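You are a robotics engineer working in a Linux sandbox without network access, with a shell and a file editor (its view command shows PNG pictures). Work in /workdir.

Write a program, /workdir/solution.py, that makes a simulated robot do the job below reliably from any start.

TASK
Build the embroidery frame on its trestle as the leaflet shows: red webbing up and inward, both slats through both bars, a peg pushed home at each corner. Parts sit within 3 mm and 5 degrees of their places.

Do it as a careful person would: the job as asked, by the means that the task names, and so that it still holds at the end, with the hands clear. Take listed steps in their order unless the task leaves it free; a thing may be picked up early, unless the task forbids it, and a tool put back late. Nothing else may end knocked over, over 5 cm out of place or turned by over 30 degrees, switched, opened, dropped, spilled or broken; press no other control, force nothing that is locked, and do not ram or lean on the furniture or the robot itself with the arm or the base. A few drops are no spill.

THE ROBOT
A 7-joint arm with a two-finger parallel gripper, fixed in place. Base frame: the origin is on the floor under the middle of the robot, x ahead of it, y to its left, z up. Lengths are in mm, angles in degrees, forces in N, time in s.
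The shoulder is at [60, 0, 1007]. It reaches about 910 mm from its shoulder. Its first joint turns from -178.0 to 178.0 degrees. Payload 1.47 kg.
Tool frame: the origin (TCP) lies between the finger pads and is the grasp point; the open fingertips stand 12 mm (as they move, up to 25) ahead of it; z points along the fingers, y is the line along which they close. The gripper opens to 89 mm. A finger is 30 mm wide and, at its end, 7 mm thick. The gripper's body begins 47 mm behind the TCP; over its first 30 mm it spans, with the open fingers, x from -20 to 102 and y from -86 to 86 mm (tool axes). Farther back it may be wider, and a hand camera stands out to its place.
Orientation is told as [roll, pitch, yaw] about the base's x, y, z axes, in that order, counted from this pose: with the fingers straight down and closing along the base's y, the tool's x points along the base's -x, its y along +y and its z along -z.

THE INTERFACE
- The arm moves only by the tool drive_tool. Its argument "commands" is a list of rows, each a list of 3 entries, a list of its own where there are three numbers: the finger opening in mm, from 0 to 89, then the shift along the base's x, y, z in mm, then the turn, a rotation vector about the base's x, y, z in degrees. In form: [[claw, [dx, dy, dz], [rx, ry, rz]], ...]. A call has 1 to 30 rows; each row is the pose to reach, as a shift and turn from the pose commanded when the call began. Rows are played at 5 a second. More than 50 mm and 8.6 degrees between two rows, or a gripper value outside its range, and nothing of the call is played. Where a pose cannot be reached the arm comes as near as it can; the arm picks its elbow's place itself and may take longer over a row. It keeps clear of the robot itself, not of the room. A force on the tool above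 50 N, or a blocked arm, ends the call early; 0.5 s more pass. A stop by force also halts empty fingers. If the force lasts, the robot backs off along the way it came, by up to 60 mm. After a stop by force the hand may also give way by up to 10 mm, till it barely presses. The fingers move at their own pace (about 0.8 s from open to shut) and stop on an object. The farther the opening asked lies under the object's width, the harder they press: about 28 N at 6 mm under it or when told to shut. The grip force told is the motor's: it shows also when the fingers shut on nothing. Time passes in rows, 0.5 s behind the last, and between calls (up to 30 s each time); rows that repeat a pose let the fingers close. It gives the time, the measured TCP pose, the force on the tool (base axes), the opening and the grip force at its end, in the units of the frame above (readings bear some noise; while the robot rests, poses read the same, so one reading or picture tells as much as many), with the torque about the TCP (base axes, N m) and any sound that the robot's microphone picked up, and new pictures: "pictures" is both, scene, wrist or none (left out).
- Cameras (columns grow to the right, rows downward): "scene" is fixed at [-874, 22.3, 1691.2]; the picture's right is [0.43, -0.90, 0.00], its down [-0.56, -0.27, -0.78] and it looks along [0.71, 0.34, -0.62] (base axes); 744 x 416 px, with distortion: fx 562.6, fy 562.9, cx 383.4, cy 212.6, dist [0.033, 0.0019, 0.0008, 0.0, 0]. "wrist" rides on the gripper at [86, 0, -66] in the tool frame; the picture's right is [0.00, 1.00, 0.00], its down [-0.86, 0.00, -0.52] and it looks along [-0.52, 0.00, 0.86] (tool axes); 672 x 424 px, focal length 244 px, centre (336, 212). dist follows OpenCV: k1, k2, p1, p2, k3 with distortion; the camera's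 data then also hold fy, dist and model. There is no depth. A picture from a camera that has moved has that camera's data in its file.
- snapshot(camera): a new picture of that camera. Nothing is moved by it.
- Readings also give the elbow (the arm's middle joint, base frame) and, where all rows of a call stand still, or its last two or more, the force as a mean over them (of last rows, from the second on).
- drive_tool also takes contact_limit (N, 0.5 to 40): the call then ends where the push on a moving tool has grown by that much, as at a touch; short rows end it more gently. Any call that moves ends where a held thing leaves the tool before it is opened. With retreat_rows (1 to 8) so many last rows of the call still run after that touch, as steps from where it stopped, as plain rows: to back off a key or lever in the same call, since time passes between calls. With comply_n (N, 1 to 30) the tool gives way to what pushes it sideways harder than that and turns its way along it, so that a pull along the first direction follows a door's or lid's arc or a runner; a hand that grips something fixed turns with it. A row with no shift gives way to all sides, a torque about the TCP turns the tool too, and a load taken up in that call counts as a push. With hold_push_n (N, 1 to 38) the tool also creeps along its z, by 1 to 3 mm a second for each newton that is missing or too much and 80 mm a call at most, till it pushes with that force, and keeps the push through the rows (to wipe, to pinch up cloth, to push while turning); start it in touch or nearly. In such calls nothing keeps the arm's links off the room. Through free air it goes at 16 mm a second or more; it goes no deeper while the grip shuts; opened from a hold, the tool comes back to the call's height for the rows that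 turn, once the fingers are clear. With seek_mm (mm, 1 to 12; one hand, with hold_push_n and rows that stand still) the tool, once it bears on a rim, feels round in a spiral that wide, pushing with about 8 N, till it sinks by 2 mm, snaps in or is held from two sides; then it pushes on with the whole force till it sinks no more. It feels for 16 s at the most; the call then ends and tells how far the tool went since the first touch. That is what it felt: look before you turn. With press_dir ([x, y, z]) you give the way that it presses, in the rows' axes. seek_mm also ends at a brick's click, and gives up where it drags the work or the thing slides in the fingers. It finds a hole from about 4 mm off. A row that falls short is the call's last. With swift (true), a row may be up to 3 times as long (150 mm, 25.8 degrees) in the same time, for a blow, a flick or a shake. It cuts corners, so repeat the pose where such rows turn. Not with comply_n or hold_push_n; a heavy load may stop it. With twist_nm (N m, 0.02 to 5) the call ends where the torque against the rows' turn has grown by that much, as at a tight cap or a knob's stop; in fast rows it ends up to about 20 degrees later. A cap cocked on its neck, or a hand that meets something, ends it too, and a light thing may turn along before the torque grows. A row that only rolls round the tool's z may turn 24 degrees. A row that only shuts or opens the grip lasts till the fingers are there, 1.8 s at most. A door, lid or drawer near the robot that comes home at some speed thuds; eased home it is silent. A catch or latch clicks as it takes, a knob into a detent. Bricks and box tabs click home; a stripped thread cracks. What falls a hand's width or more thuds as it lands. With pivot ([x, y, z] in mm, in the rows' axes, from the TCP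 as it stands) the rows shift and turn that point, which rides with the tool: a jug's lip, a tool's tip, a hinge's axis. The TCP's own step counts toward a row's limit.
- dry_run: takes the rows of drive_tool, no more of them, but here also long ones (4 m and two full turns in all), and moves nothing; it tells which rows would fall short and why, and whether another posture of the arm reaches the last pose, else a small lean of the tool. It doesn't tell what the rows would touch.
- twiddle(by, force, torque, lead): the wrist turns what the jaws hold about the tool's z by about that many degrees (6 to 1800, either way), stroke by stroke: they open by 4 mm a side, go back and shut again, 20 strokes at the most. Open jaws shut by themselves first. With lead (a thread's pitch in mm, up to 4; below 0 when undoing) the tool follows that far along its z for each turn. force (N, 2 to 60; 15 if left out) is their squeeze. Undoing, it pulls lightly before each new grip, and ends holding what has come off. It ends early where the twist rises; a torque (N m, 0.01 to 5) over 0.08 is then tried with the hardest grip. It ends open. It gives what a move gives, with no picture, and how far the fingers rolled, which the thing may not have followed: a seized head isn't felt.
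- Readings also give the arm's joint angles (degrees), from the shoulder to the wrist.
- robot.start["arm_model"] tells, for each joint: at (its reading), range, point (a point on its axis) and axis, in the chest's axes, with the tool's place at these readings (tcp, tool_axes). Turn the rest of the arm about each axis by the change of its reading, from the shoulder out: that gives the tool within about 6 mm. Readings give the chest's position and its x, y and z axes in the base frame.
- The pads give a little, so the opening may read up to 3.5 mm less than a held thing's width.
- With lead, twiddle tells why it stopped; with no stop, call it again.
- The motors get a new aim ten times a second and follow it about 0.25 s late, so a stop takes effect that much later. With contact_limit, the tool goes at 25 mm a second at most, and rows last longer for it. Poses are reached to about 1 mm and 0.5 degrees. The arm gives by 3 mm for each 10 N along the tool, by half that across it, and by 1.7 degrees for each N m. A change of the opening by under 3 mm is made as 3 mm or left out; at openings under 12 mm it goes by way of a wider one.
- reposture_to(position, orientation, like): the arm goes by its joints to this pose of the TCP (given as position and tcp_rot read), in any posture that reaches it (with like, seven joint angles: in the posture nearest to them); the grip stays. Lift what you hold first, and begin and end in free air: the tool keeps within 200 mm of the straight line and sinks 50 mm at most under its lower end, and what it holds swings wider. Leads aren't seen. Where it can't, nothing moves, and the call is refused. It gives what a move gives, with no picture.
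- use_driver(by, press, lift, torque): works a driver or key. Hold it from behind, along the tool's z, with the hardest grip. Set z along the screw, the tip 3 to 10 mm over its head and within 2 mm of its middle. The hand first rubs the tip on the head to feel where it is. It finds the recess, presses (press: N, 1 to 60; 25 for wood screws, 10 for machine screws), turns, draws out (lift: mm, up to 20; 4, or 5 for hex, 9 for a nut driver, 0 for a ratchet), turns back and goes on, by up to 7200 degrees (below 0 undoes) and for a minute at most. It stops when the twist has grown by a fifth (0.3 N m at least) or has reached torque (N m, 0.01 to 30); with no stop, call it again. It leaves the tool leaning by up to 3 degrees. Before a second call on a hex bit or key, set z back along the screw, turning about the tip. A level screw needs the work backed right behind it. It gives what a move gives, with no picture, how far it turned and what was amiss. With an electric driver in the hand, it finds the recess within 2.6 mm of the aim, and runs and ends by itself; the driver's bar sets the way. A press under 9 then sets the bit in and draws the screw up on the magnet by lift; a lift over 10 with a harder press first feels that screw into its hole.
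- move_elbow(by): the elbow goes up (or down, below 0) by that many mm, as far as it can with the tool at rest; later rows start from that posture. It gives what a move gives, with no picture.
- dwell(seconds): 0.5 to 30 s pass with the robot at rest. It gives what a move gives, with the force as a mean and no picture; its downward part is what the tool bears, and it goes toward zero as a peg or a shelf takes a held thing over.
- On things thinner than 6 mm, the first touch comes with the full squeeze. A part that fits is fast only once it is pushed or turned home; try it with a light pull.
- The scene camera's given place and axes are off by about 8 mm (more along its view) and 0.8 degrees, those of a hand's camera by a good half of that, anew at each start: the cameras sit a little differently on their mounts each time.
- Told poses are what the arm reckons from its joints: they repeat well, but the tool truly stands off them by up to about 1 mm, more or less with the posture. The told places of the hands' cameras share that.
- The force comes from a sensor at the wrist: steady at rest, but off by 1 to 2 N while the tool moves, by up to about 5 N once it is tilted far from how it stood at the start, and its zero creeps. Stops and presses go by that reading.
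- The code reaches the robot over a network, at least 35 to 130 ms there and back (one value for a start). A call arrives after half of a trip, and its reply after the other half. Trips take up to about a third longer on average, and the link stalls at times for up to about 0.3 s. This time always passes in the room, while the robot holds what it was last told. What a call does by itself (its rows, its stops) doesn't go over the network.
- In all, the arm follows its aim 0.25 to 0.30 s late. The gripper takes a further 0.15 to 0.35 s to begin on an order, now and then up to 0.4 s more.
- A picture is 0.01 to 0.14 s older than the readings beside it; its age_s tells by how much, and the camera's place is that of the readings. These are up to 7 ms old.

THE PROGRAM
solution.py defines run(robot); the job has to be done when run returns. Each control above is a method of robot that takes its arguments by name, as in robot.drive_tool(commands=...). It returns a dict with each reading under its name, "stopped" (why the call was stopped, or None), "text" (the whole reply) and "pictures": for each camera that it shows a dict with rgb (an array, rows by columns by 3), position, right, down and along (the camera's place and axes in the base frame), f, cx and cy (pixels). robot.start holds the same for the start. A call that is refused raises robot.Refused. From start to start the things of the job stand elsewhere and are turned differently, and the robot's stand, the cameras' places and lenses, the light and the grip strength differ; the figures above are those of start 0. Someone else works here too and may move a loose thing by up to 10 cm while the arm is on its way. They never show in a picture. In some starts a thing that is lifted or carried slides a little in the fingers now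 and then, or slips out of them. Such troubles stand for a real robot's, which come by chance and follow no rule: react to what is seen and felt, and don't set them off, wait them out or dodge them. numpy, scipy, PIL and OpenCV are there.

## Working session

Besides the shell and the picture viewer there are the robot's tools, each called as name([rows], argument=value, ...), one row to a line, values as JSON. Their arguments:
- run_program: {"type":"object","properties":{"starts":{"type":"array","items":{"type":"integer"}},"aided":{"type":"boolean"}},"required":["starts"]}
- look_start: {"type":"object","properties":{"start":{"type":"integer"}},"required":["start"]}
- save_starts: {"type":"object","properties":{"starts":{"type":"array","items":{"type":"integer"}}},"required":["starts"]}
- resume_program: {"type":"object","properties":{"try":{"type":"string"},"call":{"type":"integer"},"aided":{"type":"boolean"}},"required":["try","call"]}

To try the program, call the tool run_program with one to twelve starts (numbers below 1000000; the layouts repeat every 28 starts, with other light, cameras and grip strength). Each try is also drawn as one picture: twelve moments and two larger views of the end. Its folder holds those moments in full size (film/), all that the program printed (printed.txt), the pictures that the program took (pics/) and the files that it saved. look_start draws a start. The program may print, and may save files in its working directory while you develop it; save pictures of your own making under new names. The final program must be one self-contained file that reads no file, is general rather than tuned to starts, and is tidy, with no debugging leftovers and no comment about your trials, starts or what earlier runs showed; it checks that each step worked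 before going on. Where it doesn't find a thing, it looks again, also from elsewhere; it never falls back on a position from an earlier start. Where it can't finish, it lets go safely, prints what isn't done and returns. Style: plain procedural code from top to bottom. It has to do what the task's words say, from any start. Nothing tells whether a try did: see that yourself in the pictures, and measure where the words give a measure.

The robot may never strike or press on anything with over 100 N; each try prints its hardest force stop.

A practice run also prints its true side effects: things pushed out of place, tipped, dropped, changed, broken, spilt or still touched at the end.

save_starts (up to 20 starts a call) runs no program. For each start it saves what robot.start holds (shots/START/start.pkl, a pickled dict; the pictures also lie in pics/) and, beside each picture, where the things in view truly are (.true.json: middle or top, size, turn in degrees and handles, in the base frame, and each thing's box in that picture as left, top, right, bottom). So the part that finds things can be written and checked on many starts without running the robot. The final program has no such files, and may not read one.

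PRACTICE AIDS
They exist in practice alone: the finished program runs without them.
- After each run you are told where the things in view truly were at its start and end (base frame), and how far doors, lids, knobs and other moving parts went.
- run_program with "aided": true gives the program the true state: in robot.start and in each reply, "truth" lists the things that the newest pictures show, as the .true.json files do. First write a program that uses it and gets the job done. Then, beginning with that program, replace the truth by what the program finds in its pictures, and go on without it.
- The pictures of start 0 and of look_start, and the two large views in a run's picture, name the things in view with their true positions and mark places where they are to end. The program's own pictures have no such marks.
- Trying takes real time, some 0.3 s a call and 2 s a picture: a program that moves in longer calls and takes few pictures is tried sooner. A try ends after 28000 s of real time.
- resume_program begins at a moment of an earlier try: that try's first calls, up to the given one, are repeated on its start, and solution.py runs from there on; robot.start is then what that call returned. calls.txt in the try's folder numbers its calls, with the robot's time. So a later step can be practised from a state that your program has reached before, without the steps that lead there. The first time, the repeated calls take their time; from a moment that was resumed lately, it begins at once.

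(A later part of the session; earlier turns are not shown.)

```bash
cd /workdir && cat src/a_geom.py src/c_arm.py
```

```text
"""Builds the embroidery frame on its trestle: two bars, two slats, four pegs.

Parts are found by fitting their outlines in the hand camera's pictures. Poses
are 4x4 matrices; lengths are in mm and angles in degrees.
"""
import itertools

import cv2
import numpy as np
from scipy.spatial import ConvexHull
from scipy.spatial.transform import Rotation

S = {}  # what is known about the robot and the room during a run


# ---------------------------------------------------------------- poses

def shift(x=0.0, y=0.0, z=0.0):
    T = np.eye(4)
    T[:3, 3] = x, y, z
    return T


def turn(x=0.0, y=0.0, z=0.0):
    T = np.eye(4)
    T[:3, :3] = Rotation.from_rotvec([x, y, z], degrees=True).as_matrix()
    return T


def inv(T):
    return np.linalg.inv(T)


def apply(T, points):
    return np.asarray(points, float) @ T[:3, :3].T + T[:3, 3]


def rotvec(R):
    return Rotation.from_matrix(R[:3, :3]).as_rotvec(degrees=True)


def heading(v):
    return np.degrees(np.arctan2(v[1], v[0]))


def apart(A, B):
    """Distance and angle between two poses."""
    return np.linalg.norm(A[:3, 3] - B[:3, 3]), np.linalg.norm(rotvec(inv(A) @ B))


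DOWN = turn(y=180)  # the tool with its fingers straight down


# ---------------------------------------------------------------- shapes

def box(xs, ys, zs):
    return np.array(list(itertools.product(xs, ys, zs)), float)


def rings(profile, x=0.0, y=0.0):
    """Circles about a line along z, one for each (radius, height)."""
    a = np.linspace(0, 2 * np.pi, 24, endpoint=False)
    return np.array([[x + r * np.cos(t), y + r * np.sin(t), z] for r, z in profile for t in a])


# A shape is a list of convex pieces: (corners, colour key, facing). The key
# weighs red, green and blue so that the piece reads higher than what is around
# it. A mark on a surface has the direction it faces; a solid piece has None.
WOOD, DARK, BRIGHT, HOLE, RED, TEAL = np.array(
    [[1, 0, -1], [.3, -.3, -.7], [0, .3, .5], [-1, 0, 1], [1, -1.3, .3], [-2.4, 1.2, .75]], np.float32)
UP = np.array([0, 0, 1.0])
SIDES = (-1, 1)

BAR_X, SLAT_Y = 110.0, 100.0  # the corners, from the trestle's middle
SEAT, BAR_HALF = 34.0, 14.0  # the pockets' floor over the table; half a bar's thickness
LEVEL = SEAT + BAR_HALF  # the bars' and slats' middle over the table
PEG_HEAD = 16.0  # the height of a peg's head

BAR_NAMES = {-1: "left bar", 1: "right bar"}
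SLAT_NAMES = {-1: "near slat", 1: "far slat"}
PEG_NAMES = {(-1, -1): "near left peg", (1, -1): "near right peg", (-1, 1): "far left peg", (1, 1): "far right peg"}

TRESTLE = (
    [(box((-134.6, 134.6), (128 * j, 158 * j), (0, SEAT)), DARK, None) for j in SIDES]
    + [(box((87.5 * i, 132.6 * i), (128 * j, 158.3 * j), (SEAT, 44)), DARK, None)
       for i in SIDES for j in SIDES]
    + [(box((48 * i, 72 * i), (-130, 130), (0, 12)), DARK, None) for i in SIDES]
    + [(rings([(4.5, 13.3)], 60 * i, 70 * j), BRIGHT, UP) for i in SIDES for j in SIDES])
BAR = (
    [(box((-14, 14), (-150, 150), (-14, 14)), WOOD, None),
     (box((-4, 23), (-80, 80), (14, 15)), RED, None)]
    + [(rings([(3.4, 14 * k)], 0, SLAT_Y * j), HOLE, UP * k) for j in SIDES for k in SIDES]
    + [(box([14 * i], SLAT_Y * j + np.array([-12.5, 12.5]), (-4, 4)), HOLE, np.array([i, 0, 0]))
       for i in SIDES for j in SIDES])
SLAT = (
    [(np.vstack([box((-144, 144), (-12, 12), (-3.5, 3.5)),
                 box((-150, 150), (-9, 9), (-1.5, 1.5))]), WOOD, None)]
    + [(rings([(3.4, 3.5)], x * i), HOLE, UP) for x in (50, 80, 110) for i in SIDES])
BLOCK = [(box((-25, 25), (-90, 90), (-15, 15)), DARK, None)]
TABLE = [(box((-1500, 1500), (-1500, 1500), (-100, 0)), None, None)]
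LEAFLET = [(box((-210, 210), (0, 12), (0, 300)), None, None)]
# A peg's origin is the middle of its head; z runs from its point to its head.
PEG = [(rings([(4, 8), (7.3, 4.5), (7.3, -8)]), TEAL, None),
       (rings([(2.9, -8), (2.9, -37), (1, -42)]), TEAL, None)]
SHAPES = {"bar": BAR, "slat": SLAT, "peg": PEG, "block": BLOCK}


def upright(T):
    return T[2, 2] > 0.8


def finger_tip(gap):
    """How far the fingertips stand ahead of the TCP at this opening."""
    return np.interp(gap, [0, 15, 30, 45, 60, 75, 89], [24.3, 24.6, 24.3, 23, 20.6, 17, 12])


# A finger's stretches, from its tip back: half its width, its thickness, and where the stretch begins and ends.
FINGER = [(15, 7.5, 0, 12), (15, 10, 12, 24), (15, 14, 24, 45), (19, 20, 43, 95), (13, 29, 45, 53), (13, 42, 53, 95)]


def fingers(gap):
    """Both fingers as a shape in the tool frame."""
    tip, half = finger_tip(gap), gap / 2
    return [(box((-x, x), (half * j, (half + thick) * j), (tip - back, tip - front)), None, None)
            for x, thick, front, back in FINGER for j in SIDES]


PALM = [(box((-20, 38), (-32, 32), (-70, -46)), None, None)]  # as far as it shows in the hand's pictures
# The rest of the hand in the tool frame: camera, palm, body and wrist.
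HAND = [(box(*ranges), None, None) for ranges in [
    ((60, 102), (-62, 62), (-90, -47)), ((-20, 70), (-35, 35), (-90, -47)),
    ((-40, 40), (-60, 60), (-150, -77)), ((-46, 46), (-46, 46), (-295, -150))]]


def blocks(things):
    """The boxes round all pieces of things, a list of (pose, shape).

    Each box is a matrix that maps the cube from -1 to 1 onto it.
    """
    return np.array([T @ shift(*(corners.min(0) + corners.max(0)) / 2) @ np.diag([*np.ptp(corners, axis=0) / 2, 1])
                     for T, shape in things for corners, _, facing in shape if facing is None])


def clearance(first, second):
    """The least gap between two sets of boxes; below zero where they overlap."""
    a, b = np.broadcast_arrays(first[:, None, :3].swapaxes(2, 3), second[None, :, :3].swapaxes(2, 3))
    sides = np.concatenate([a[:, :, :3], b[:, :, :3]], 2)
    crossed = np.cross(a[:, :, :3, None], b[:, :, None, :3]).reshape(*a.shape[:2], 9, 3)
    axes = np.concatenate([sides, crossed + 1e-6], 2)
    axes /= np.linalg.norm(axes, axis=3, keepdims=True)
    between = abs(axes @ (a - b)[:, :, 3, :, None])[..., 0]
    return (between - abs(axes @ sides.swapaxes(2, 3)).sum(3)).max(2).min()


# ---------------------------------------------------------------- the arm

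class Mishap(Exception):
    """Something went otherwise than planned, so the step has to begin anew."""


# The robot's own column and mast, which the hand and its load keep off.
MAST = np.array([-105.0, 150.0])
BODY = [(box((-25, 145), (-85, 85), (0, 1100)), None, None),
        (box(MAST[0] + [-35, 35], MAST[1] + [-35, 35], (0, 2000)), None, None)]


def note(reply):
    """Keeps the readings of a reply."""
    T = shift(*reply["position"])
    T[:3, :3] = Rotation.from_euler("xyz", reply["tcp_rot"], degrees=True).as_matrix()
    S.update(tool=T @ DOWN, gap=reply["finger_gap"], joints=np.array(reply["joint angles"], float),
             force=np.array(reply["ft_force"], float))
    if S["held"] and (S["gap"] < S["held"]["width"] - 3 or "left the tool" in str(reply["stopped"])):
        kind, S["held"] = S["held"]["kind"], None
        raise Mishap("the %s has slipped out of the fingers" % kind)
    return reply


def chain(angles):
    """The tool's pose and each joint's point and axis, for rows of joint angles."""
    arm = S["arm"]
    T = np.tile(np.eye(4), (len(angles), 1, 1))
    points, axes = [], []
    for i, (point, axis) in enumerate(zip(arm["point"], arm["axis"])):
        points.append(T[:, :3, :3] @ point + T[:, :3, 3])
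        axes.append(T[:, :3, :3] @ axis)
        step = np.tile(np.eye(4), (len(angles), 1, 1))
        step[:, :3, :3] = Rotation.from_rotvec(np.outer(angles[:, i] - arm["at"][i], axis), degrees=True).as_matrix()
        step[:, :3, 3] = point - step[:, :3, :3] @ point
        T = T @ step
    return T @ arm["tool"], np.stack(points, 1), np.stack(axes, 1)


def postures(T):
    """The postures in which the tool has pose T, as (strain, joint angles), easiest first."""
    arm = S["arm"]
    wrist = apply(T, [0, 0, -247]) - arm["point"][0]
    if np.linalg.norm(wrist) > 722:
        return []
    q = np.array([[heading(wrist) - 0.6 * swivel, 30, swivel, 90, roll, 60, spin]
                  for swivel in (-35, 0, 30, 60) for roll in (-110, 0, 110) for spin in (-120, 0, 120)])
    freedom = np.array([1, 1, 0.3, 1, 1, 1, 1])[:, None]
    low, high = arm["range"].T
    for _ in range(30):
        pose, points, axes = chain(q)
        askew = Rotation.from_matrix(T[:3, :3] @ pose[:, :3, :3].swapaxes(1, 2)).as_rotvec()
        error = np.c_[T[:3, 3] - pose[:, :3, 3], 200 * askew]
        J = np.concatenate([np.cross(axes, pose[:, None, :3, 3] - points), 200 * axes], 2)
        K = J * freedom
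        step = (freedom * K @ np.linalg.solve(K.swapaxes(1, 2) @ K + 60 * np.eye(6), error[..., None]))[..., 0]
        q = q + np.degrees(step) / np.maximum(1, abs(step).max(1, keepdims=True) / 0.5)
        q = np.clip((q + 180) % 360 - 180, np.where(low < -170, -180, low), np.where(low < -170, 180, high))
    links = points[:, [1, 3, 4], :2]
    along = np.linspace(links[:, :-1], links[:, 1:], 8)
    mast = np.linalg.norm(along - MAST, axis=3).min((0, 2))
    room = np.minimum(q - low, high - q).min(1)
    agility = np.linalg.svd(J, compute_uv=False)[:, -1]
    strain = ((np.maximum(0, 25 - room) / 10) ** 2 + (np.maximum(0, 125 - mast) / 20) ** 2
              + (np.maximum(0, 70 - agility) / 20) ** 2 + (q[:, 2] / 60) ** 2 + (q[:, 4] / 150) ** 2)
    usable = ((np.linalg.norm(error, axis=1) < 1) & (room > 4) & (q[:, 3] > 31) & (mast > 70) & (agility > 15)
              & (points[:, 4, 2] > S["frame"][2, 3] + 135))
    found = []
    for i in np.argsort(strain):
        if usable[i] and all(abs(q[i] - other).max() > 8 for _, other in found):
            found.append((strain[i], q[i]))
    return found


def obstacles(but=None):
    """Boxes round everything known in the room, but for the part with this pose."""
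    loose = [(T, SHAPES[kind]) for kind, poses in S["loose"].items() for T in poses]
    return blocks([(T, shape) for T, shape in S["fixed"] + list(S["built"].values()) + loose
                   if but is None or apart(T, but)[0] > 1])


def above_table(room):
    """These boxes without the table, for when the fingertips may touch it."""
    return room[room[:, 2, 3] > S["frame"][2, 3]]


def hand(gap):
    """Boxes round the hand in the tool frame."""
    return blocks([(np.eye(4), HAND + fingers(gap))])


def hand_clearance(poses, room):
    """How far the hand and its load stay from the room with the tool at each of these poses."""
    own = hand(S["gap"])
    if S["held"]:
        own = np.vstack([own, blocks([(S["held"]["pose"], S["held"]["shape"])])])
    return np.array([clearance(T @ own, room) for T in poses])


def path_clearance(angles):
    """How far the forearm, the hand and its load stay from the room in each posture."""
    room, (poses, points, _) = obstacles(), chain(angles)
    forearms = [np.array([shift(*point) @ np.diag([50, 50, 50, 1]) for point in np.linspace(p[3], p[4], 4)[2:]])
                for p in points]
    return np.minimum(hand_clearance(poses, room), [clearance(forearm, room[len(BODY):]) for forearm in forearms])


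def wide_enough(gaps):
    """Whether a way with these gaps is safe: it is nowhere much tighter than at its ends."""
    return gaps[-1] > 5 and gaps.min() > min(35, gaps[0] - 4, gaps[-1] - 4)


def nearly_straight(angles):
    """Whether the tool keeps near a straight line through these postures; else the arm picks a way of its own."""
    points = chain(angles)[0][:, :3, 3]
    line = np.linspace(points[0], points[-1], len(points))
    return np.linalg.norm(points - line, axis=1).max() < 160 and points[:, 2].min() > line[:, 2].min() - 42


def reposture(T, like):
    """Takes the tool to pose T by the arm's joints, in the posture nearest to like."""
    turned = Rotation.from_matrix((T @ inv(DOWN))[:3, :3]).as_euler("xyz", degrees=True)
    reply = note(S["robot"].reposture_to(position=T[:3, 3].tolist(), orientation=turned.tolist(), like=like.tolist()))
    if reply["stopped"]:
        raise Mishap("the arm was stopped on its way: %s" % reply["stopped"])


def lifted(q, height):
    """Postures near the rows of q that have the tool at this height at least."""
    for _ in range(6):
        pose, points, axes = chain(q)
        slope = np.cross(axes, pose[:, None, :3, 3] - points)[..., 2]
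        q = q + np.degrees(slope * (np.maximum(0, height - pose[:, 2, 3]) / (slope ** 2).sum(1))[:, None])
    return np.clip(q, *(S["arm"]["range"] + [5, -5]).T)


def go_by_joints(T):
    """Takes the tool to pose T by its joints, if there is a way that is clear of the room."""
    goals = sorted(postures(T), key=lambda goal: goal[0] + abs(goal[1] - S["joints"]).max() / 150)
    level = (S["tool"][2, 3] + T[2, 3]) / 2
    for legs, raised in ((1, 0), (2, 30), (3, 30), (3, 80), (4, 120), (4, 220)):
        for _, goal in goals[:5]:
            stops = np.linspace(S["joints"], goal, legs + 1)
            stops[1:-1] = lifted(stops, level + raised)[1:-1]
            ways = np.linspace(stops[:-1], stops[1:], 4 + 16 // legs, axis=1)
            if all(map(nearly_straight, ways)) and wide_enough(path_clearance(np.vstack(ways))):
                try:
                    for stop in stops[1:-1]:
                        reposture(chain(stop[None])[0][0], stop)
                    reposture(T, goal)
                    return True
                except S["robot"].Refused:
                    continue
    return False


def go_straight(T):
    """Takes the tool to pose T in a straight line, if that is clear of the room."""
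    start = S["tool"]
    way, swing = T[:3, 3] - start[:3, 3], rotvec(inv(start) @ T)
    poses = [shift(*way * t) @ start @ turn(*swing * t) for t in np.linspace(0, 1, 20)]
    return (np.linalg.norm(swing) < 70 and any(strain < 4 for strain, _ in postures(T))
            and wide_enough(hand_clearance(poses, obstacles())) and move(T, limit=10, step=5))


def try_travel(T):
    """Takes the tool to pose T, if need be by way of a roomier place. Tells whether it got there."""
    if go_by_joints(T) or go_straight(T):
        return True
    x, y, z = S["tool"][:3, 3] - S["arm"]["point"][0]
    outward = np.clip(480 / np.hypot(x, y), 0.8, 1.4) - 1
    go_straight(shift(x * outward, y * outward, 40 - z) @ S["tool"])
    return go_by_joints(T) or go_straight(T)


def travel(T):
    if not try_travel(T):
        raise Mishap("the arm finds no clear way")


def move(T, limit=None, step=30.0):
    """Moves the tool straight to T; with a limit, till it meets that force. Tells whether it arrived."""
    way, swing = T[:3, 3] - S["tool"][:3, 3], rotvec(T @ inv(S["tool"]))
    count = int(min(30, 1 + max(np.linalg.norm(way) / step, np.linalg.norm(swing) / 7)))
    rows = [[S["claw"], (way * t).tolist(), (swing * t).tolist()] for t in np.arange(1, count + 1) / count]
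    reply = note(S["robot"].drive_tool(commands=rows, **({"contact_limit": limit} if limit else {})))
    if reply["stopped"] and not limit:
        raise Mishap("the arm was stopped: %s" % reply["stopped"])
    return not reply["stopped"] and apart(T, S["tool"])[0] < 3


def rise(height):
    move(shift(z=height) @ S["tool"])


def withdraw(gap):
    """Opens the fingers, draws them back and lifts the hand over everything on the table."""
    set_claw(min(89, gap))
    if S["tool"][2, 2] > -0.9:
        move(S["tool"] @ shift(z=-30), step=10)
    rise(max(0, S["frame"][2, 3] + 150 - S["tool"][2, 3]))


def set_claw(gap):
    """Opens or shuts the fingers; whatever they held is let go."""
    S.update(claw=float(gap), held=None)
    note(S["robot"].drive_tool(commands=[[S["claw"], [0, 0, 0], [0, 0, 0]]]))


def look():
    """A picture from the hand's camera, taken once the arm has come to rest."""
    reply = note(S["robot"].drive_tool(commands=[[S["claw"], [0, 0, 0], [0, 0, 0]]], pictures="wrist"))
    return make_view(reply["pictures"]["wrist"], S["tool"], S["gap"])


def easiest(plans, best=np.inf, choice=None):
    """The fault and details of the best plan that the arm can carry out, if that beats the one given.

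    Each plan is (fault, tool poses, details); the poses' strain adds to its fault.
    """
    strains = {}
    for fault, poses, details in sorted(plans, key=lambda plan: plan[0]):
        for T in poses:
            if fault < best:
                key = T.round(1).tobytes()
                if key not in strains:
                    strains[key] = min([strain for strain, _ in postures(T)], default=np.inf)
                fault += strains[key]
        if fault < best:
            best, choice = fault, details
    return best, choice


def learn_arm(start):
    """Keeps the arm's joints and their ranges, in the base frame."""
    model, chest = start["arm_model"], np.array(start["chest position"])
    tool = shift(*chest + model["tcp"])
    tool[:3, :3] = Rotation.from_matrix(np.array(model["tool_axes"]).T).as_matrix()
    S["arm"] = {"at": np.array(model["at"]), "range": np.array(model["range"]), "tool": tool,
                "point": chest + model["point"],
                "axis": np.array(model["axis"]) / np.linalg.norm(model["axis"], axis=1, keepdims=True)}
```

```bash
cd /workdir && cat src/d_find.py src/e_hold.py src/y_run.py
```

```text
# ---------------------------------------------------------------- looking round

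TRESTLE_PATTERN = [
    ("dark", 25, [((-132, 132), (128 * j, 158 * j), 1) for j in SIDES]
     + [((-132, 132), (165 * j, 185 * j), -0.5) for j in SIDES]),
    ("dark", 8, [((48 * i, 72 * i), (-128, 128), 1) for i in SIDES] + [((-40, 40), (-110, 110), -0.5)])]
# For each kind of part: its pattern, the angles to try, and the heights at which its middle may lie.
PATTERNS = {
    "bar": ([("pale", 28, [((-14, 14), (-150, 150), 1), ((-3, 14), (-80, 80), -1)]
              + [((-14, 14), (155 * j, 175 * j), -1) for j in SIDES]),
             ("red", 29, [((-3, 23), (-80, 80), 1)])], np.arange(0, 360, 3), [14]),
    "slat": ([("pale", 15, [((-150, 150), (-12, 12), 1)]
               + [((-150, 150), (17 * j, 29 * j), -0.7) for j in SIDES])], np.arange(0, 180, 3), [15.5, 3.5]),
    "block": ([("dark", 25, [((-25, 25), (-90, 90), 1)]
                + [((42 * i, 55 * i), (-90, 90), -1) for i in SIDES])], np.arange(0, 180, 5), [15])}
ANY_PART_PATTERN = [("part", 20, [((-150, 150), (-11, 11), 1)]
                     + [((-150, 150), (24 * j, 36 * j), -0.3) for j in SIDES]
                     + [((165 * i, 190 * i), (-11, 11), -1) for i in SIDES])]
# Places of the camera over the trestle's frame from which all of the table is seen.
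OVERVIEW = (30, -90, 480)
LOOKOUTS = [(330, -60, 380), (0, -170, 280), (0, 70, 330), (440, 20, 300), (250, 80, 300), (-250, -60, 400)]
ROUNDS = {"bar": [OVERVIEW] + LOOKOUTS, "slat": [OVERVIEW] + LOOKOUTS[::-1], "peg": LOOKOUTS + [OVERVIEW]}


def tool_pose(point, yaw, tilt=0.0):
    """The tool at a point, with its camera toward the heading yaw and raised by tilt."""
    return shift(*point) @ turn(z=yaw - 180) @ turn(y=tilt) @ DOWN


def bearing(point):
    return heading(point[:3] - S["arm"]["point"][0])


def place_camera(eye, yaw=None):
    """Takes the camera to this point or near it, looking down. Tells whether it got there."""
    yaw = bearing(eye) if yaw is None else yaw
    room, own, plans = obstacles(), hand(S["gap"]), []
    for tilt, aside, (out, left) in itertools.product(
            (31, 20, 8), (0, -30, 30, -60, 60), ((0, 0), (-60, 0), (60, 0), (-130, 0), (0, -90), (60, -170))):
        T = tool_pose(eye + apply(turn(z=bearing(eye)), [out, left, 0]), yaw + aside, tilt) @ shift(*-S["lens"])
        free = clearance(T @ own, room)
        fault = (31 - tilt) / 10 + abs(aside) / 40 + np.hypot(out, left) / 12 + max(0, 60 - free) / 10
        plans += [(fault, [T], T)] if free > 20 else []
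    for _ in range(5):
        T = easiest(plans)[1]
        if T is None:
            break
        if try_travel(T):
            return True
        plans = [plan for plan in plans if apart(plan[2], T)[0] > 55]
    return False


def look_from(eye, yaw=None):
    if not place_camera(eye, yaw):
        raise Mishap("the camera can't get to its viewpoint")
    return look()


def find_leaflet(view):
    """The leaflet, standing on its lower edge and leaning back."""
    paper = cv2.morphologyEx(colours(view)["paper"].astype(np.uint8), cv2.MORPH_OPEN, np.ones((3, 3)))
    paper = cv2.morphologyEx(paper, cv2.MORPH_CLOSE, np.ones((7, 7)))
    v, u = np.indices(paper.shape).reshape(2, -1)
    place = apply(inv(S["frame"]), on_plane(view, np.c_[u, v], S["frame"][2, 3])).reshape(*paper.shape, 3)
    paper[(place[..., 1] < 100) | (abs(place[..., 0]) > 550)] = 0
    patches = cv2.findContours(paper, cv2.RETR_EXTERNAL, cv2.CHAIN_APPROX_SIMPLE)[0]
    for patch in sorted(patches, key=cv2.contourArea)[-1:]:
        u, v = cv2.approxPolyDP(cv2.convexHull(patch), 8, True)[:, 0].T
        corners = place[v, u]
        for a, b in sorted(zip(corners, np.roll(corners, 1, 0)), key=lambda edge: edge[0][1] + edge[1][1]):
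            if 360 < np.linalg.norm(a - b) < 460 and abs(a - b)[0] > abs(a - b)[1]:
                return S["frame"] @ shift(*(a + b) / 2) @ turn(z=(heading(a - b) + 90) % 180 - 90) @ turn(x=-26)
    return None


def find_trestle():
    """Finds the trestle and the leaflet, and learns how the camera sits on the hand."""
    shoulder = S["arm"]["point"][0]
    table = shoulder[2] - 267  # a first guess: level with the robot's foot
    S["frame"], S["mount"] = shift(z=table), np.eye(4)
    S["fixed"] = [(np.eye(4), BODY), (S["frame"], TABLE)]
    scene = make_view(S["robot"].start["pictures"]["scene"])
    v, u = np.nonzero(colours(scene)["red"] | colours(scene)["pale"])
    points = on_plane(scene, np.c_[u, v], table + 20)
    points = points[np.linalg.norm(points - shoulder, axis=1) < 900]
    toward = bearing(np.median(points, axis=0) if len(points) else S["tool"][:3, 3])
    for aside in (0, 35, -35, -75, 70):
        ahead = shift(shoulder[0], shoulder[1], table) @ turn(z=np.clip(toward + aside, -60, 110) - 90)
        views = [look_from(apply(ahead, [0, 450, 480]))]
        score, T = search(views[0], ahead @ shift(y=530), (400, 300), TRESTLE_PATTERN,
                          np.arange(-90, 90, 3), cell=5)[0]
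        T, share = fit(views, TRESTLE, T, [10, 10, 20, 0.1, 0.1, 3], reach=10)
        if score > 0.6 and share > 0.5:
            break
    else:
        raise Mishap("the trestle is nowhere to be seen")
    S["frame"] = T = T @ turn(z=180 if apply(inv(T), shoulder)[1] > 0 else 0)
    yaw = heading(T[:3, 0])
    views.append(look_from(apply(T, OVERVIEW), yaw + 90))
    leaflet = find_leaflet(views[-1])
    # A leaflet that isn't made out is given all the room behind the trestle.
    leaflets = [T @ shift(x, 160) @ turn(x=-26) for x in (-100, 60)] if leaflet is None else [leaflet]
    S["fixed"] = [(np.eye(4), BODY), (T, TABLE), (T, TRESTLE)] + [(pose, LEAFLET) for pose in leaflets]
    set_claw(0)
    for point, side in (((-10, -10, 170), 180), ((10, -10, 150), 0), ((0, 0, 110), 90)):
        travel(S["frame"] @ tool_pose(point, side))
        views.append(look())
        T, share = fit(views, TRESTLE, T, [10, 10, 15, 0.02, 0.02, 3], reach=16, calibrate=True)
        S["frame"] = T
    # A light touch between the rails tells the table's height.
    move(T @ tool_pose((0, 0, finger_tip(0) + 12), 90))
    views.append(look())
    if move(shift(z=-30) @ S["tool"], limit=3, step=1.5):
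        raise Mishap("the table isn't where it seems to be")
    T = shift(z=S["tool"][2, 3] - finger_tip(0) - T[2, 3]) @ T
    rise(110)
    T, share = fit(views, TRESTLE, T, [3, 3, 0.02, 0.02, 0.02, 1], reach=10, calibrate=True)
    if share < 0.6:
        raise Mishap("the trestle's place isn't certain")
    S["frame"] = T
    S["fixed"][1:3] = [(T, TABLE), (T, TRESTLE)]
    S["found"] = True


def find_parts(view, kind):
    """The loose bars, slats or blocks that a picture shows lying flat, the right way up."""
    layers, angles, heights = PATTERNS[kind]
    taken = S["fixed"][3:] + list(S["built"].values()) + (S["fixed"][2:3] if kind == "block" else [])
    # Once a grasp has failed, a doubtful match is left to a closer look.
    found, enough = [], 0.45 if kind == "block" else 0.7 if S["failed"] else 0.58
    for score, T in search(view, S["frame"] @ shift(x=60), (560, 280), layers, angles, 3, 4.0, taken):
        if score < 0.55:
            break
        guesses = [T @ shift(z=z) for z in heights]
        T, share = best_fit([view], SHAPES[kind], guesses, [8, 8, 1, 0.3, 0.3, 3], 0.95, reach=6)
        if share > enough:
            found.append(T)
    return found


def webbing_seen(views, T):
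    """How well the pictures bear out the webbing of a bar with pose T."""
    spots = box((-2, 4, 10, 16, 21), np.linspace(-72, 72, 10), [14.5])
    return sum(confirmed(view, "red", T, spots)[~behind(spots, (inv(T) @ camera(view))[:3, 3], BAR[0][0])].sum()
               for view in views)


def find_fallen(view, kind):
    """A bar or slat that lies askew, rolled over or on other things; it is looked at from two sides."""
    table = S["frame"][2, 3]
    known = S["fixed"][3:] + list(S["built"].values()) + [
        (T, SHAPES[other]) for other in ("bar", "slat") for T in S["loose"][other]]
    for score, T in search(view, S["frame"] @ shift(x=60), (560, 280), ANY_PART_PATTERN,
                           np.arange(0, 180, 3), 2, 4.0, known):
        if score < 0.4:
            break
        views = [look_from(apply(T, [0, 110 * side, 310])) for side in SIDES]
        middles = [on_plane(view, project(view, T, [[along, 0, 20]]), table + z)[0]
                   for along in (0, -22, 22) for z in (15, 40, 65)]
        guesses = [shift(*middle) @ turn(z=heading(T[:3, 0])) for middle in middles]
        if kind == "slat":
            guesses = [P @ turn(x=roll) for roll in (0, -40, 40) for P in guesses]
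            T, share = best_fit(views, SLAT, guesses, [15, 10, 15, 10, 8, 3], reach=16, covers=known)
            # Pictures tell little of a slat's roll, so it counts as level unless they speak against that.
            level = T @ turn(x=heading([T[2, 2], -T[2, 1]]))
            level = fit(views, SLAT, level, [3, 3, 3, 0.05, 2, 1], reach=4, covers=known)
            T, share = level if level[1] > share - 0.04 else (T, share)
        else:
            guesses, leeway = [P @ turn(z=90) for P in guesses], [10, 15, 15, 8, 12, 3]
            T, _ = best_fit(views, BAR[:1], guesses, leeway, reach=16, covers=known)
            T = max((T @ turn(y=roll) @ turn(z=end) for roll in (0, 90, 180, 270) for end in (0, 180)),
                    key=lambda P: webbing_seen(views, P))
            T, share = fit(views, BAR, T, leeway, covers=known)
            share *= share > 0.85 or webbing_seen(views, T) > 3
        if share > 0.55:
            return [T]
    return []


def peg_leeway(T):
    """How far a resting peg may be off, in its own frame."""
    return [3, 3, 1, 2, 2, 0.01] if upright(T) else [3, 0.4, 3, 1.5, 10, 0.01]


def peg_poses(heads, pitch):
    """Poses of a peg with its head at one of these points, pointing all ways; a pitch of -90 stands it up."""
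    turns = [turn(z=yaw) @ turn(x=90 + pitch) for yaw in range(0, 360, 8)]
    return np.concatenate([shift(*head) @ np.array(turns) for head in heads])


def likeliest_peg(views, poses):
    """Of these poses, the one in which the pictures best bear out a peg."""
    spots = np.vstack([np.outer(np.linspace(-38, 4, 15), UP), box((-4, 4), (-4, 4), (-4, 3))])
    spots = np.array([apply(T, spots) for T in poses])
    return poses[sum(confirmed(view, "teal", np.eye(4), spots).sum(1) for view in views).argmax()]


def find_pegs(view):
    """The loose pegs that a picture shows, lying or standing in a hole, the clearest first."""
    placed = [thing for name, thing in S["built"].items() if name in PEG_NAMES.values()]
    teal = colours(view)["teal"] & (hidden(view, S["fixed"][3:] + placed) == 0)
    teal, found = cv2.morphologyEx(teal.astype(np.uint8), cv2.MORPH_CLOSE, np.ones((3, 3))), []
    holes = [apply(T, [0, y, 32]) for T in S["loose"]["block"] for y in (-67.5, -22.5, 22.5, 67.5)]
    for _ in range(12):
        depth = cv2.GaussianBlur(cv2.distanceTransform(teal, cv2.DIST_L2, 5), (0, 0), 1)
        pixel = np.array(np.unravel_index(depth.argmax(), depth.shape)[::-1])
        head = on_plane(view, pixel[None], S["frame"][2, 3] + 7.5)[0]
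        scale = view["f"] / apply(inv(camera(view)), head)[2]
        if depth.max() < max(0.9, 2.5 * scale):
            break
        standing = [hole for hole in holes if np.linalg.norm(project(view, np.eye(4), hole) - pixel) < 9 * scale]
        T = shift(*standing[0]) if standing else likeliest_peg([view], peg_poses([head], 0))
        x, y, _ = apply(inv(S["frame"]), head)
        if depth.max() < 14 * scale and abs(x) < 650 and -215 < y < 400:
            found.append(fit([view], PEG, T, peg_leeway(T), reach=4))
        teal[hidden(view, [(T, PEG)]) > 0] = 0
        cv2.circle(teal, pixel.tolist(), int(1.5 * depth.max()) + 2, 0, -1)
    return [T for T, share in sorted(found, key=lambda result: -result[1]) if share > 0.3]


def missing():
    """The parts that are not in their places yet, in the leaflet's order."""
    return [name for names in (BAR_NAMES, SLAT_NAMES, PEG_NAMES) for name in names.values() if name not in S["built"]]


def mark_built(name, place, shape):
    S["built"][name] = (S["frame"] @ place, shape)
    S["begun"].discard(name)


def add_loose(kind, poses):
    """Notes these parts, unless they are known already."""
    for T in poses:
        long = {"bar": 1, "slat": 0, "peg": 2}[kind]
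        if all(np.linalg.norm(np.delete((inv(old) @ T)[:3, 3], long)) > 12 or apart(old, T)[0] > 40
               for old in S["loose"][kind]):
            S["loose"][kind].append(T)


def survey(kind):
    """Looks over the table, from one place after another, till the loose parts of this kind are found."""
    loose = S["loose"]
    loose.update(bar=[], slat=[], peg=[])
    wanted = {other: sum(name.endswith(other) for name in missing()) for other in ("bar", "slat")}
    set_claw(89)
    for eye in ROUNDS[kind]:
        if not place_camera(apply(S["frame"], eye), heading(S["frame"][:3, 1])):
            continue
        view = look()
        loose["block"] = find_parts(view, "block")[:1] or loose["block"]
        add_loose("peg", find_pegs(view))
        for other in wanted:
            if len(loose[other]) < wanted[other]:
                add_loose(other, find_parts(view, other))
        if len(loose[kind]) < wanted.get(kind, 0):
            add_loose(kind, find_fallen(view, kind))
        if len(loose[kind]) >= wanted.get(kind, 1):
            break
    if not loose[kind]:
        raise Mishap("no loose %s is to be seen" % kind)
    return loose[kind]


# ---------------------------------------------------------------- holding things

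HOVER = 85.0  # how high over a grasp the hand comes and goes


def short_of(T, distance):
    """The tool so far short of pose T on its way down; a slanting hand goes the last stretch along its fingers."""
    along = min(distance, 33) if T[2, 2] > -0.75 else 0
    return shift(z=distance - along) @ T @ shift(z=-along)


def crowding(T, gap, room, wanted):
    """A fault for the hand that comes to pose T; it grows as the hand has less room than wanted."""
    own = hand(gap)
    free = clearance(np.vstack([T @ own, short_of(T, 30) @ own[len(HAND):]]), room)
    return 8 * max(0.0, 1 - free / wanted) ** 2 + (20 if free < 0 else 0)


def tried_before(T):
    """A fault for a grasp that has failed already."""
    return 3.0 * sum(distance < 10 and angle < 8 for distance, angle in (apart(T, old) for old in S["failed"]))


def on_trestle(P):
    x, y, _ = (inv(S["frame"]) @ P)[:3, 3]
    return abs(x) < 175 and abs(y) < 170


def urgency(P):
    """A bonus for a part that has fallen onto the trestle or onto other things."""
    return 8 * on_trestle(P) + (0 if P[2, 3] < S["frame"][2, 3] + 18 else 3)


def covering(kind, P):
    """The things that may hide some of this loose part from above, as (pose, shape)."""
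    if kind == "slat" or P[2, 3] < S["frame"][2, 3] + 18:
        return list(S["built"].values()) + [(T, BLOCK) for T in S["loose"]["block"]]
    return []


def pick(kind, P, grasp, gap, width, leeway):
    """Takes the part at pose P, with the tool at the pose grasp in the part's frame."""
    expected, shape, covers = P, SHAPES[kind], covering(kind, P)
    set_claw(gap)
    S["failed"].append(P @ grasp)
    travel(short_of(P @ grasp, HOVER))
    for height in (33, 0):
        view = look()
        if shows(view, P, shape, covers):
            P, share = fit([view], shape, P, leeway, reach=10 if height else 6, covers=covers)
            if share < 0.5:
                raise Mishap("the %s is no longer where it was" % kind)
        T = short_of(P @ grasp, height)
        move(T, limit=4, step=5 if height else 3)
        if apart(S["tool"], T)[0] > (5 if kind == "slat" else 3.5):
            raise Mishap("the fingers met something above the %s" % kind)
    set_claw(0)
    if not -3.5 < S["gap"] - width < (7 if kind == "peg" else 1.5):
        raise Mishap("the %s isn't between the fingers" % kind)
    S["failed"].pop()
    pose = inv(S["tool"]) @ P
    pose[1, 3] = inv(grasp)[1, 3]
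    S["held"] = {"kind": kind, "shape": shape, "pose": pose, "width": S["gap"], "from": P}
    S["loose"][kind] = [T for T in S["loose"][kind] if apart(T, expected)[0] > 1]


def held_pose():
    return S["tool"] @ S["held"]["pose"]


def measure_held(view, leeway, covers=()):
    """Sees how the held part sits in the fingers now; it may have slid, swung or rolled."""
    held, pad = S["held"], shift(z=finger_tip(S["gap"]) - 8)
    enough, slides, swings, rolls = {"bar": (0.88, (0, -7, 7), (0, -4, 4), (0, -8, 8, -16, 16)),
                                     "slat": (0.88, (0, -7, 7), (0, -4, 4), (0,)),
                                     "peg": (0.65, (0,), (0, -10, 10, -20, 20), (0,))}[held["kind"]]
    guesses = [view["tool"] @ shift(x, 0, z) @ pad @ turn(roll, swing) @ inv(pad) @ held["pose"]
               for x, swing, z, roll in itertools.product(slides, swings, (0, 4), rolls)]
    T, share = best_fit([view], held["shape"], guesses, leeway, enough, reach=10, covers=covers)
    if share < 0.35:
        raise Mishap("the %s has shifted in the fingers" % held["kind"])
    held["pose"] = inv(view["tool"]) @ T
    return T


def carrying(T):
    """The tool's pose when the held part has pose T."""
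    return T @ inv(S["held"]["pose"])


def bring(T, point=(0, 0, 0)):
    """Brings the held part to pose T, with this point of it placed most exactly."""
    move(carrying(T))
    miss = apply(T, point) - apply(held_pose(), point)
    if np.linalg.norm(miss) > 0.6:
        move(shift(*miss) @ S["tool"])


def frame_seen(view, covers=()):
    """The trestle's pose as this picture shows it."""
    T, share = fit([view], TRESTLE, S["frame"], [0.7, 0.7, 0.3, 0.02, 0.02, 0.15], reach=4,
                   covers=list(S["built"].values()) + list(covers))
    return T if share > 0.5 else S["frame"]


def set_down(P):
    """Lays the held part down with pose P and takes the hand away."""
    travel(carrying(shift(z=70) @ P))
    move(carrying(shift(z=15) @ P), limit=4, step=5)
    move(carrying(shift(z=-1) @ P), limit=3, step=1.5)
    withdraw(S["gap"] + 7)


def lay_aside(ways, regrip=None):
    """Lays the held part down on a free place to the right of the trestle, and gives its pose there.

    Each way is (fault, a pose that tells how the part is turned, its height over
    the table). regrip gives, for a pose of the part, the grasp that is to follow.
    """
    shape, room, plans = S["held"]["shape"], above_table(obstacles()), []
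    corners = np.vstack([corners for corners, _, _ in shape])
    for (fault, lying, height), x, y, yaw in itertools.product(
            ways, range(160, 340, 30), range(-100, 101, 50), range(0, 360, 30)):
        P = shift(x, y) @ turn(z=yaw) @ turn(*rotvec(lying))
        spread = apply(P, corners)
        P = S["frame"] @ shift(z=height - spread[:, 2].min()) @ P
        free = clearance(blocks([(P, shape)]), room) if abs(spread[:, 1]).max() < 168 else 0
        if free > 12:
            poses = [carrying(P)] + ([regrip(P)] if regrip else [])
            plans.append((fault + max(0, 35 - free) / 5 + abs(y) / 100 + apart(P, held_pose())[1] / 90
                          + sum(crowding(T, S["gap"] + 10, room, 10) for T in poses), poses, P))
    P = easiest(plans)[1]
    if P is None:
        raise Mishap("there is no room to lay the %s down" % S["held"]["kind"])
    set_down(P)
    return P


# ---------------------------------------------------------------- the job

def let_go():
    """Puts down what the hand holds, where it was taken if that can be done, and takes the hand clear."""
    held = S["held"]
    if held and held["from"] is not None:
        P, held["from"] = held["from"], None
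        rise(40)
        return set_down(P)
    if S["claw"] == 0 and S["gap"] > 3:
        move(shift(z=S["frame"][2, 3] - S["tool"][2, 3]) @ S["tool"], limit=3, step=2)
    withdraw(S["gap"] + 10)


def check_frame():
    """Looks at the parts that have been placed, and gives the names of those that no picture shows in place."""
    doubted = list(S["built"])
    set_claw(89)
    for eye in ((0, -20, 280), (-70, -60, 250), (70, 30, 250)):
        if doubted:
            view = look_from(apply(S["frame"], eye), heading(S["frame"][:3, 1]))
            fine = [name for corner, name in PEG_NAMES.items() if name in doubted and see_peg(view, corner) < 4]
            fine += [name for name in doubted if name not in PEG_NAMES.values()
                     and out_of_place(view, name, *S["built"][name]) < 3]
            doubted = [name for name in doubted if name not in fine]
    return doubted


def reopen(name):
    """Counts a part as missing again, unless a later part locks it where it is."""
    row = name.split()[0]
    later = [other for other in [*S["built"], *S["begun"]]
             if name.endswith("bar") and other.endswith("slat")
             or name.endswith("slat") and other.endswith("peg") and other.startswith(row)]
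    if not later:
        del S["built"][name]
        S["begun"].add(name)


def next_step():
    """Works on the first part that is still missing."""
    name = missing()[0]
    if name in BAR_NAMES.values():
        lay_bar()
    elif name in SLAT_NAMES.values():
        thread_slat(-1 if name == SLAT_NAMES[-1] else 1)
    else:
        fit_peg()


def run(robot):
    """Builds the frame step by step; after a mishap it lets go, looks at the work and goes on from there."""
    S.clear()
    S.update(robot=robot, found=False, held=None, claw=89.0, built={}, begun=set(), failed=[],
             loose={"bar": [], "slat": [], "peg": [], "block": []})
    learn_arm(robot.start)
    note(robot.start)
    S["lens"] = apply(inv(S["tool"]), robot.start["pictures"]["wrist"]["position"])
    upset, doubted, fewest, setbacks = False, [], len(missing()), 0
    while setbacks < 12:
        try:
            if upset:
                let_go()
            if not S["found"]:
                find_trestle()
            if upset or not missing():
                doubted = check_frame()
                for name in reversed(doubted):
                    reopen(name)
            upset = False
            if not missing():
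                break
            next_step()
        except (Mishap, robot.Refused) as trouble:
            print("Trying again: %s" % trouble)
            upset = True
        setbacks = 0 if len(missing()) < fewest else setbacks + 1
        fewest = min(fewest, len(missing()))
    for _ in range(3):
        try:
            if upset:
                let_go()
            upset = False
        except (Mishap, robot.Refused):
            continue
    undone = missing() + [name for name in doubted if name in S["built"]]
    print("Not seen in place: %s." % ", ".join(undone) if undone else "The frame is built.")
```

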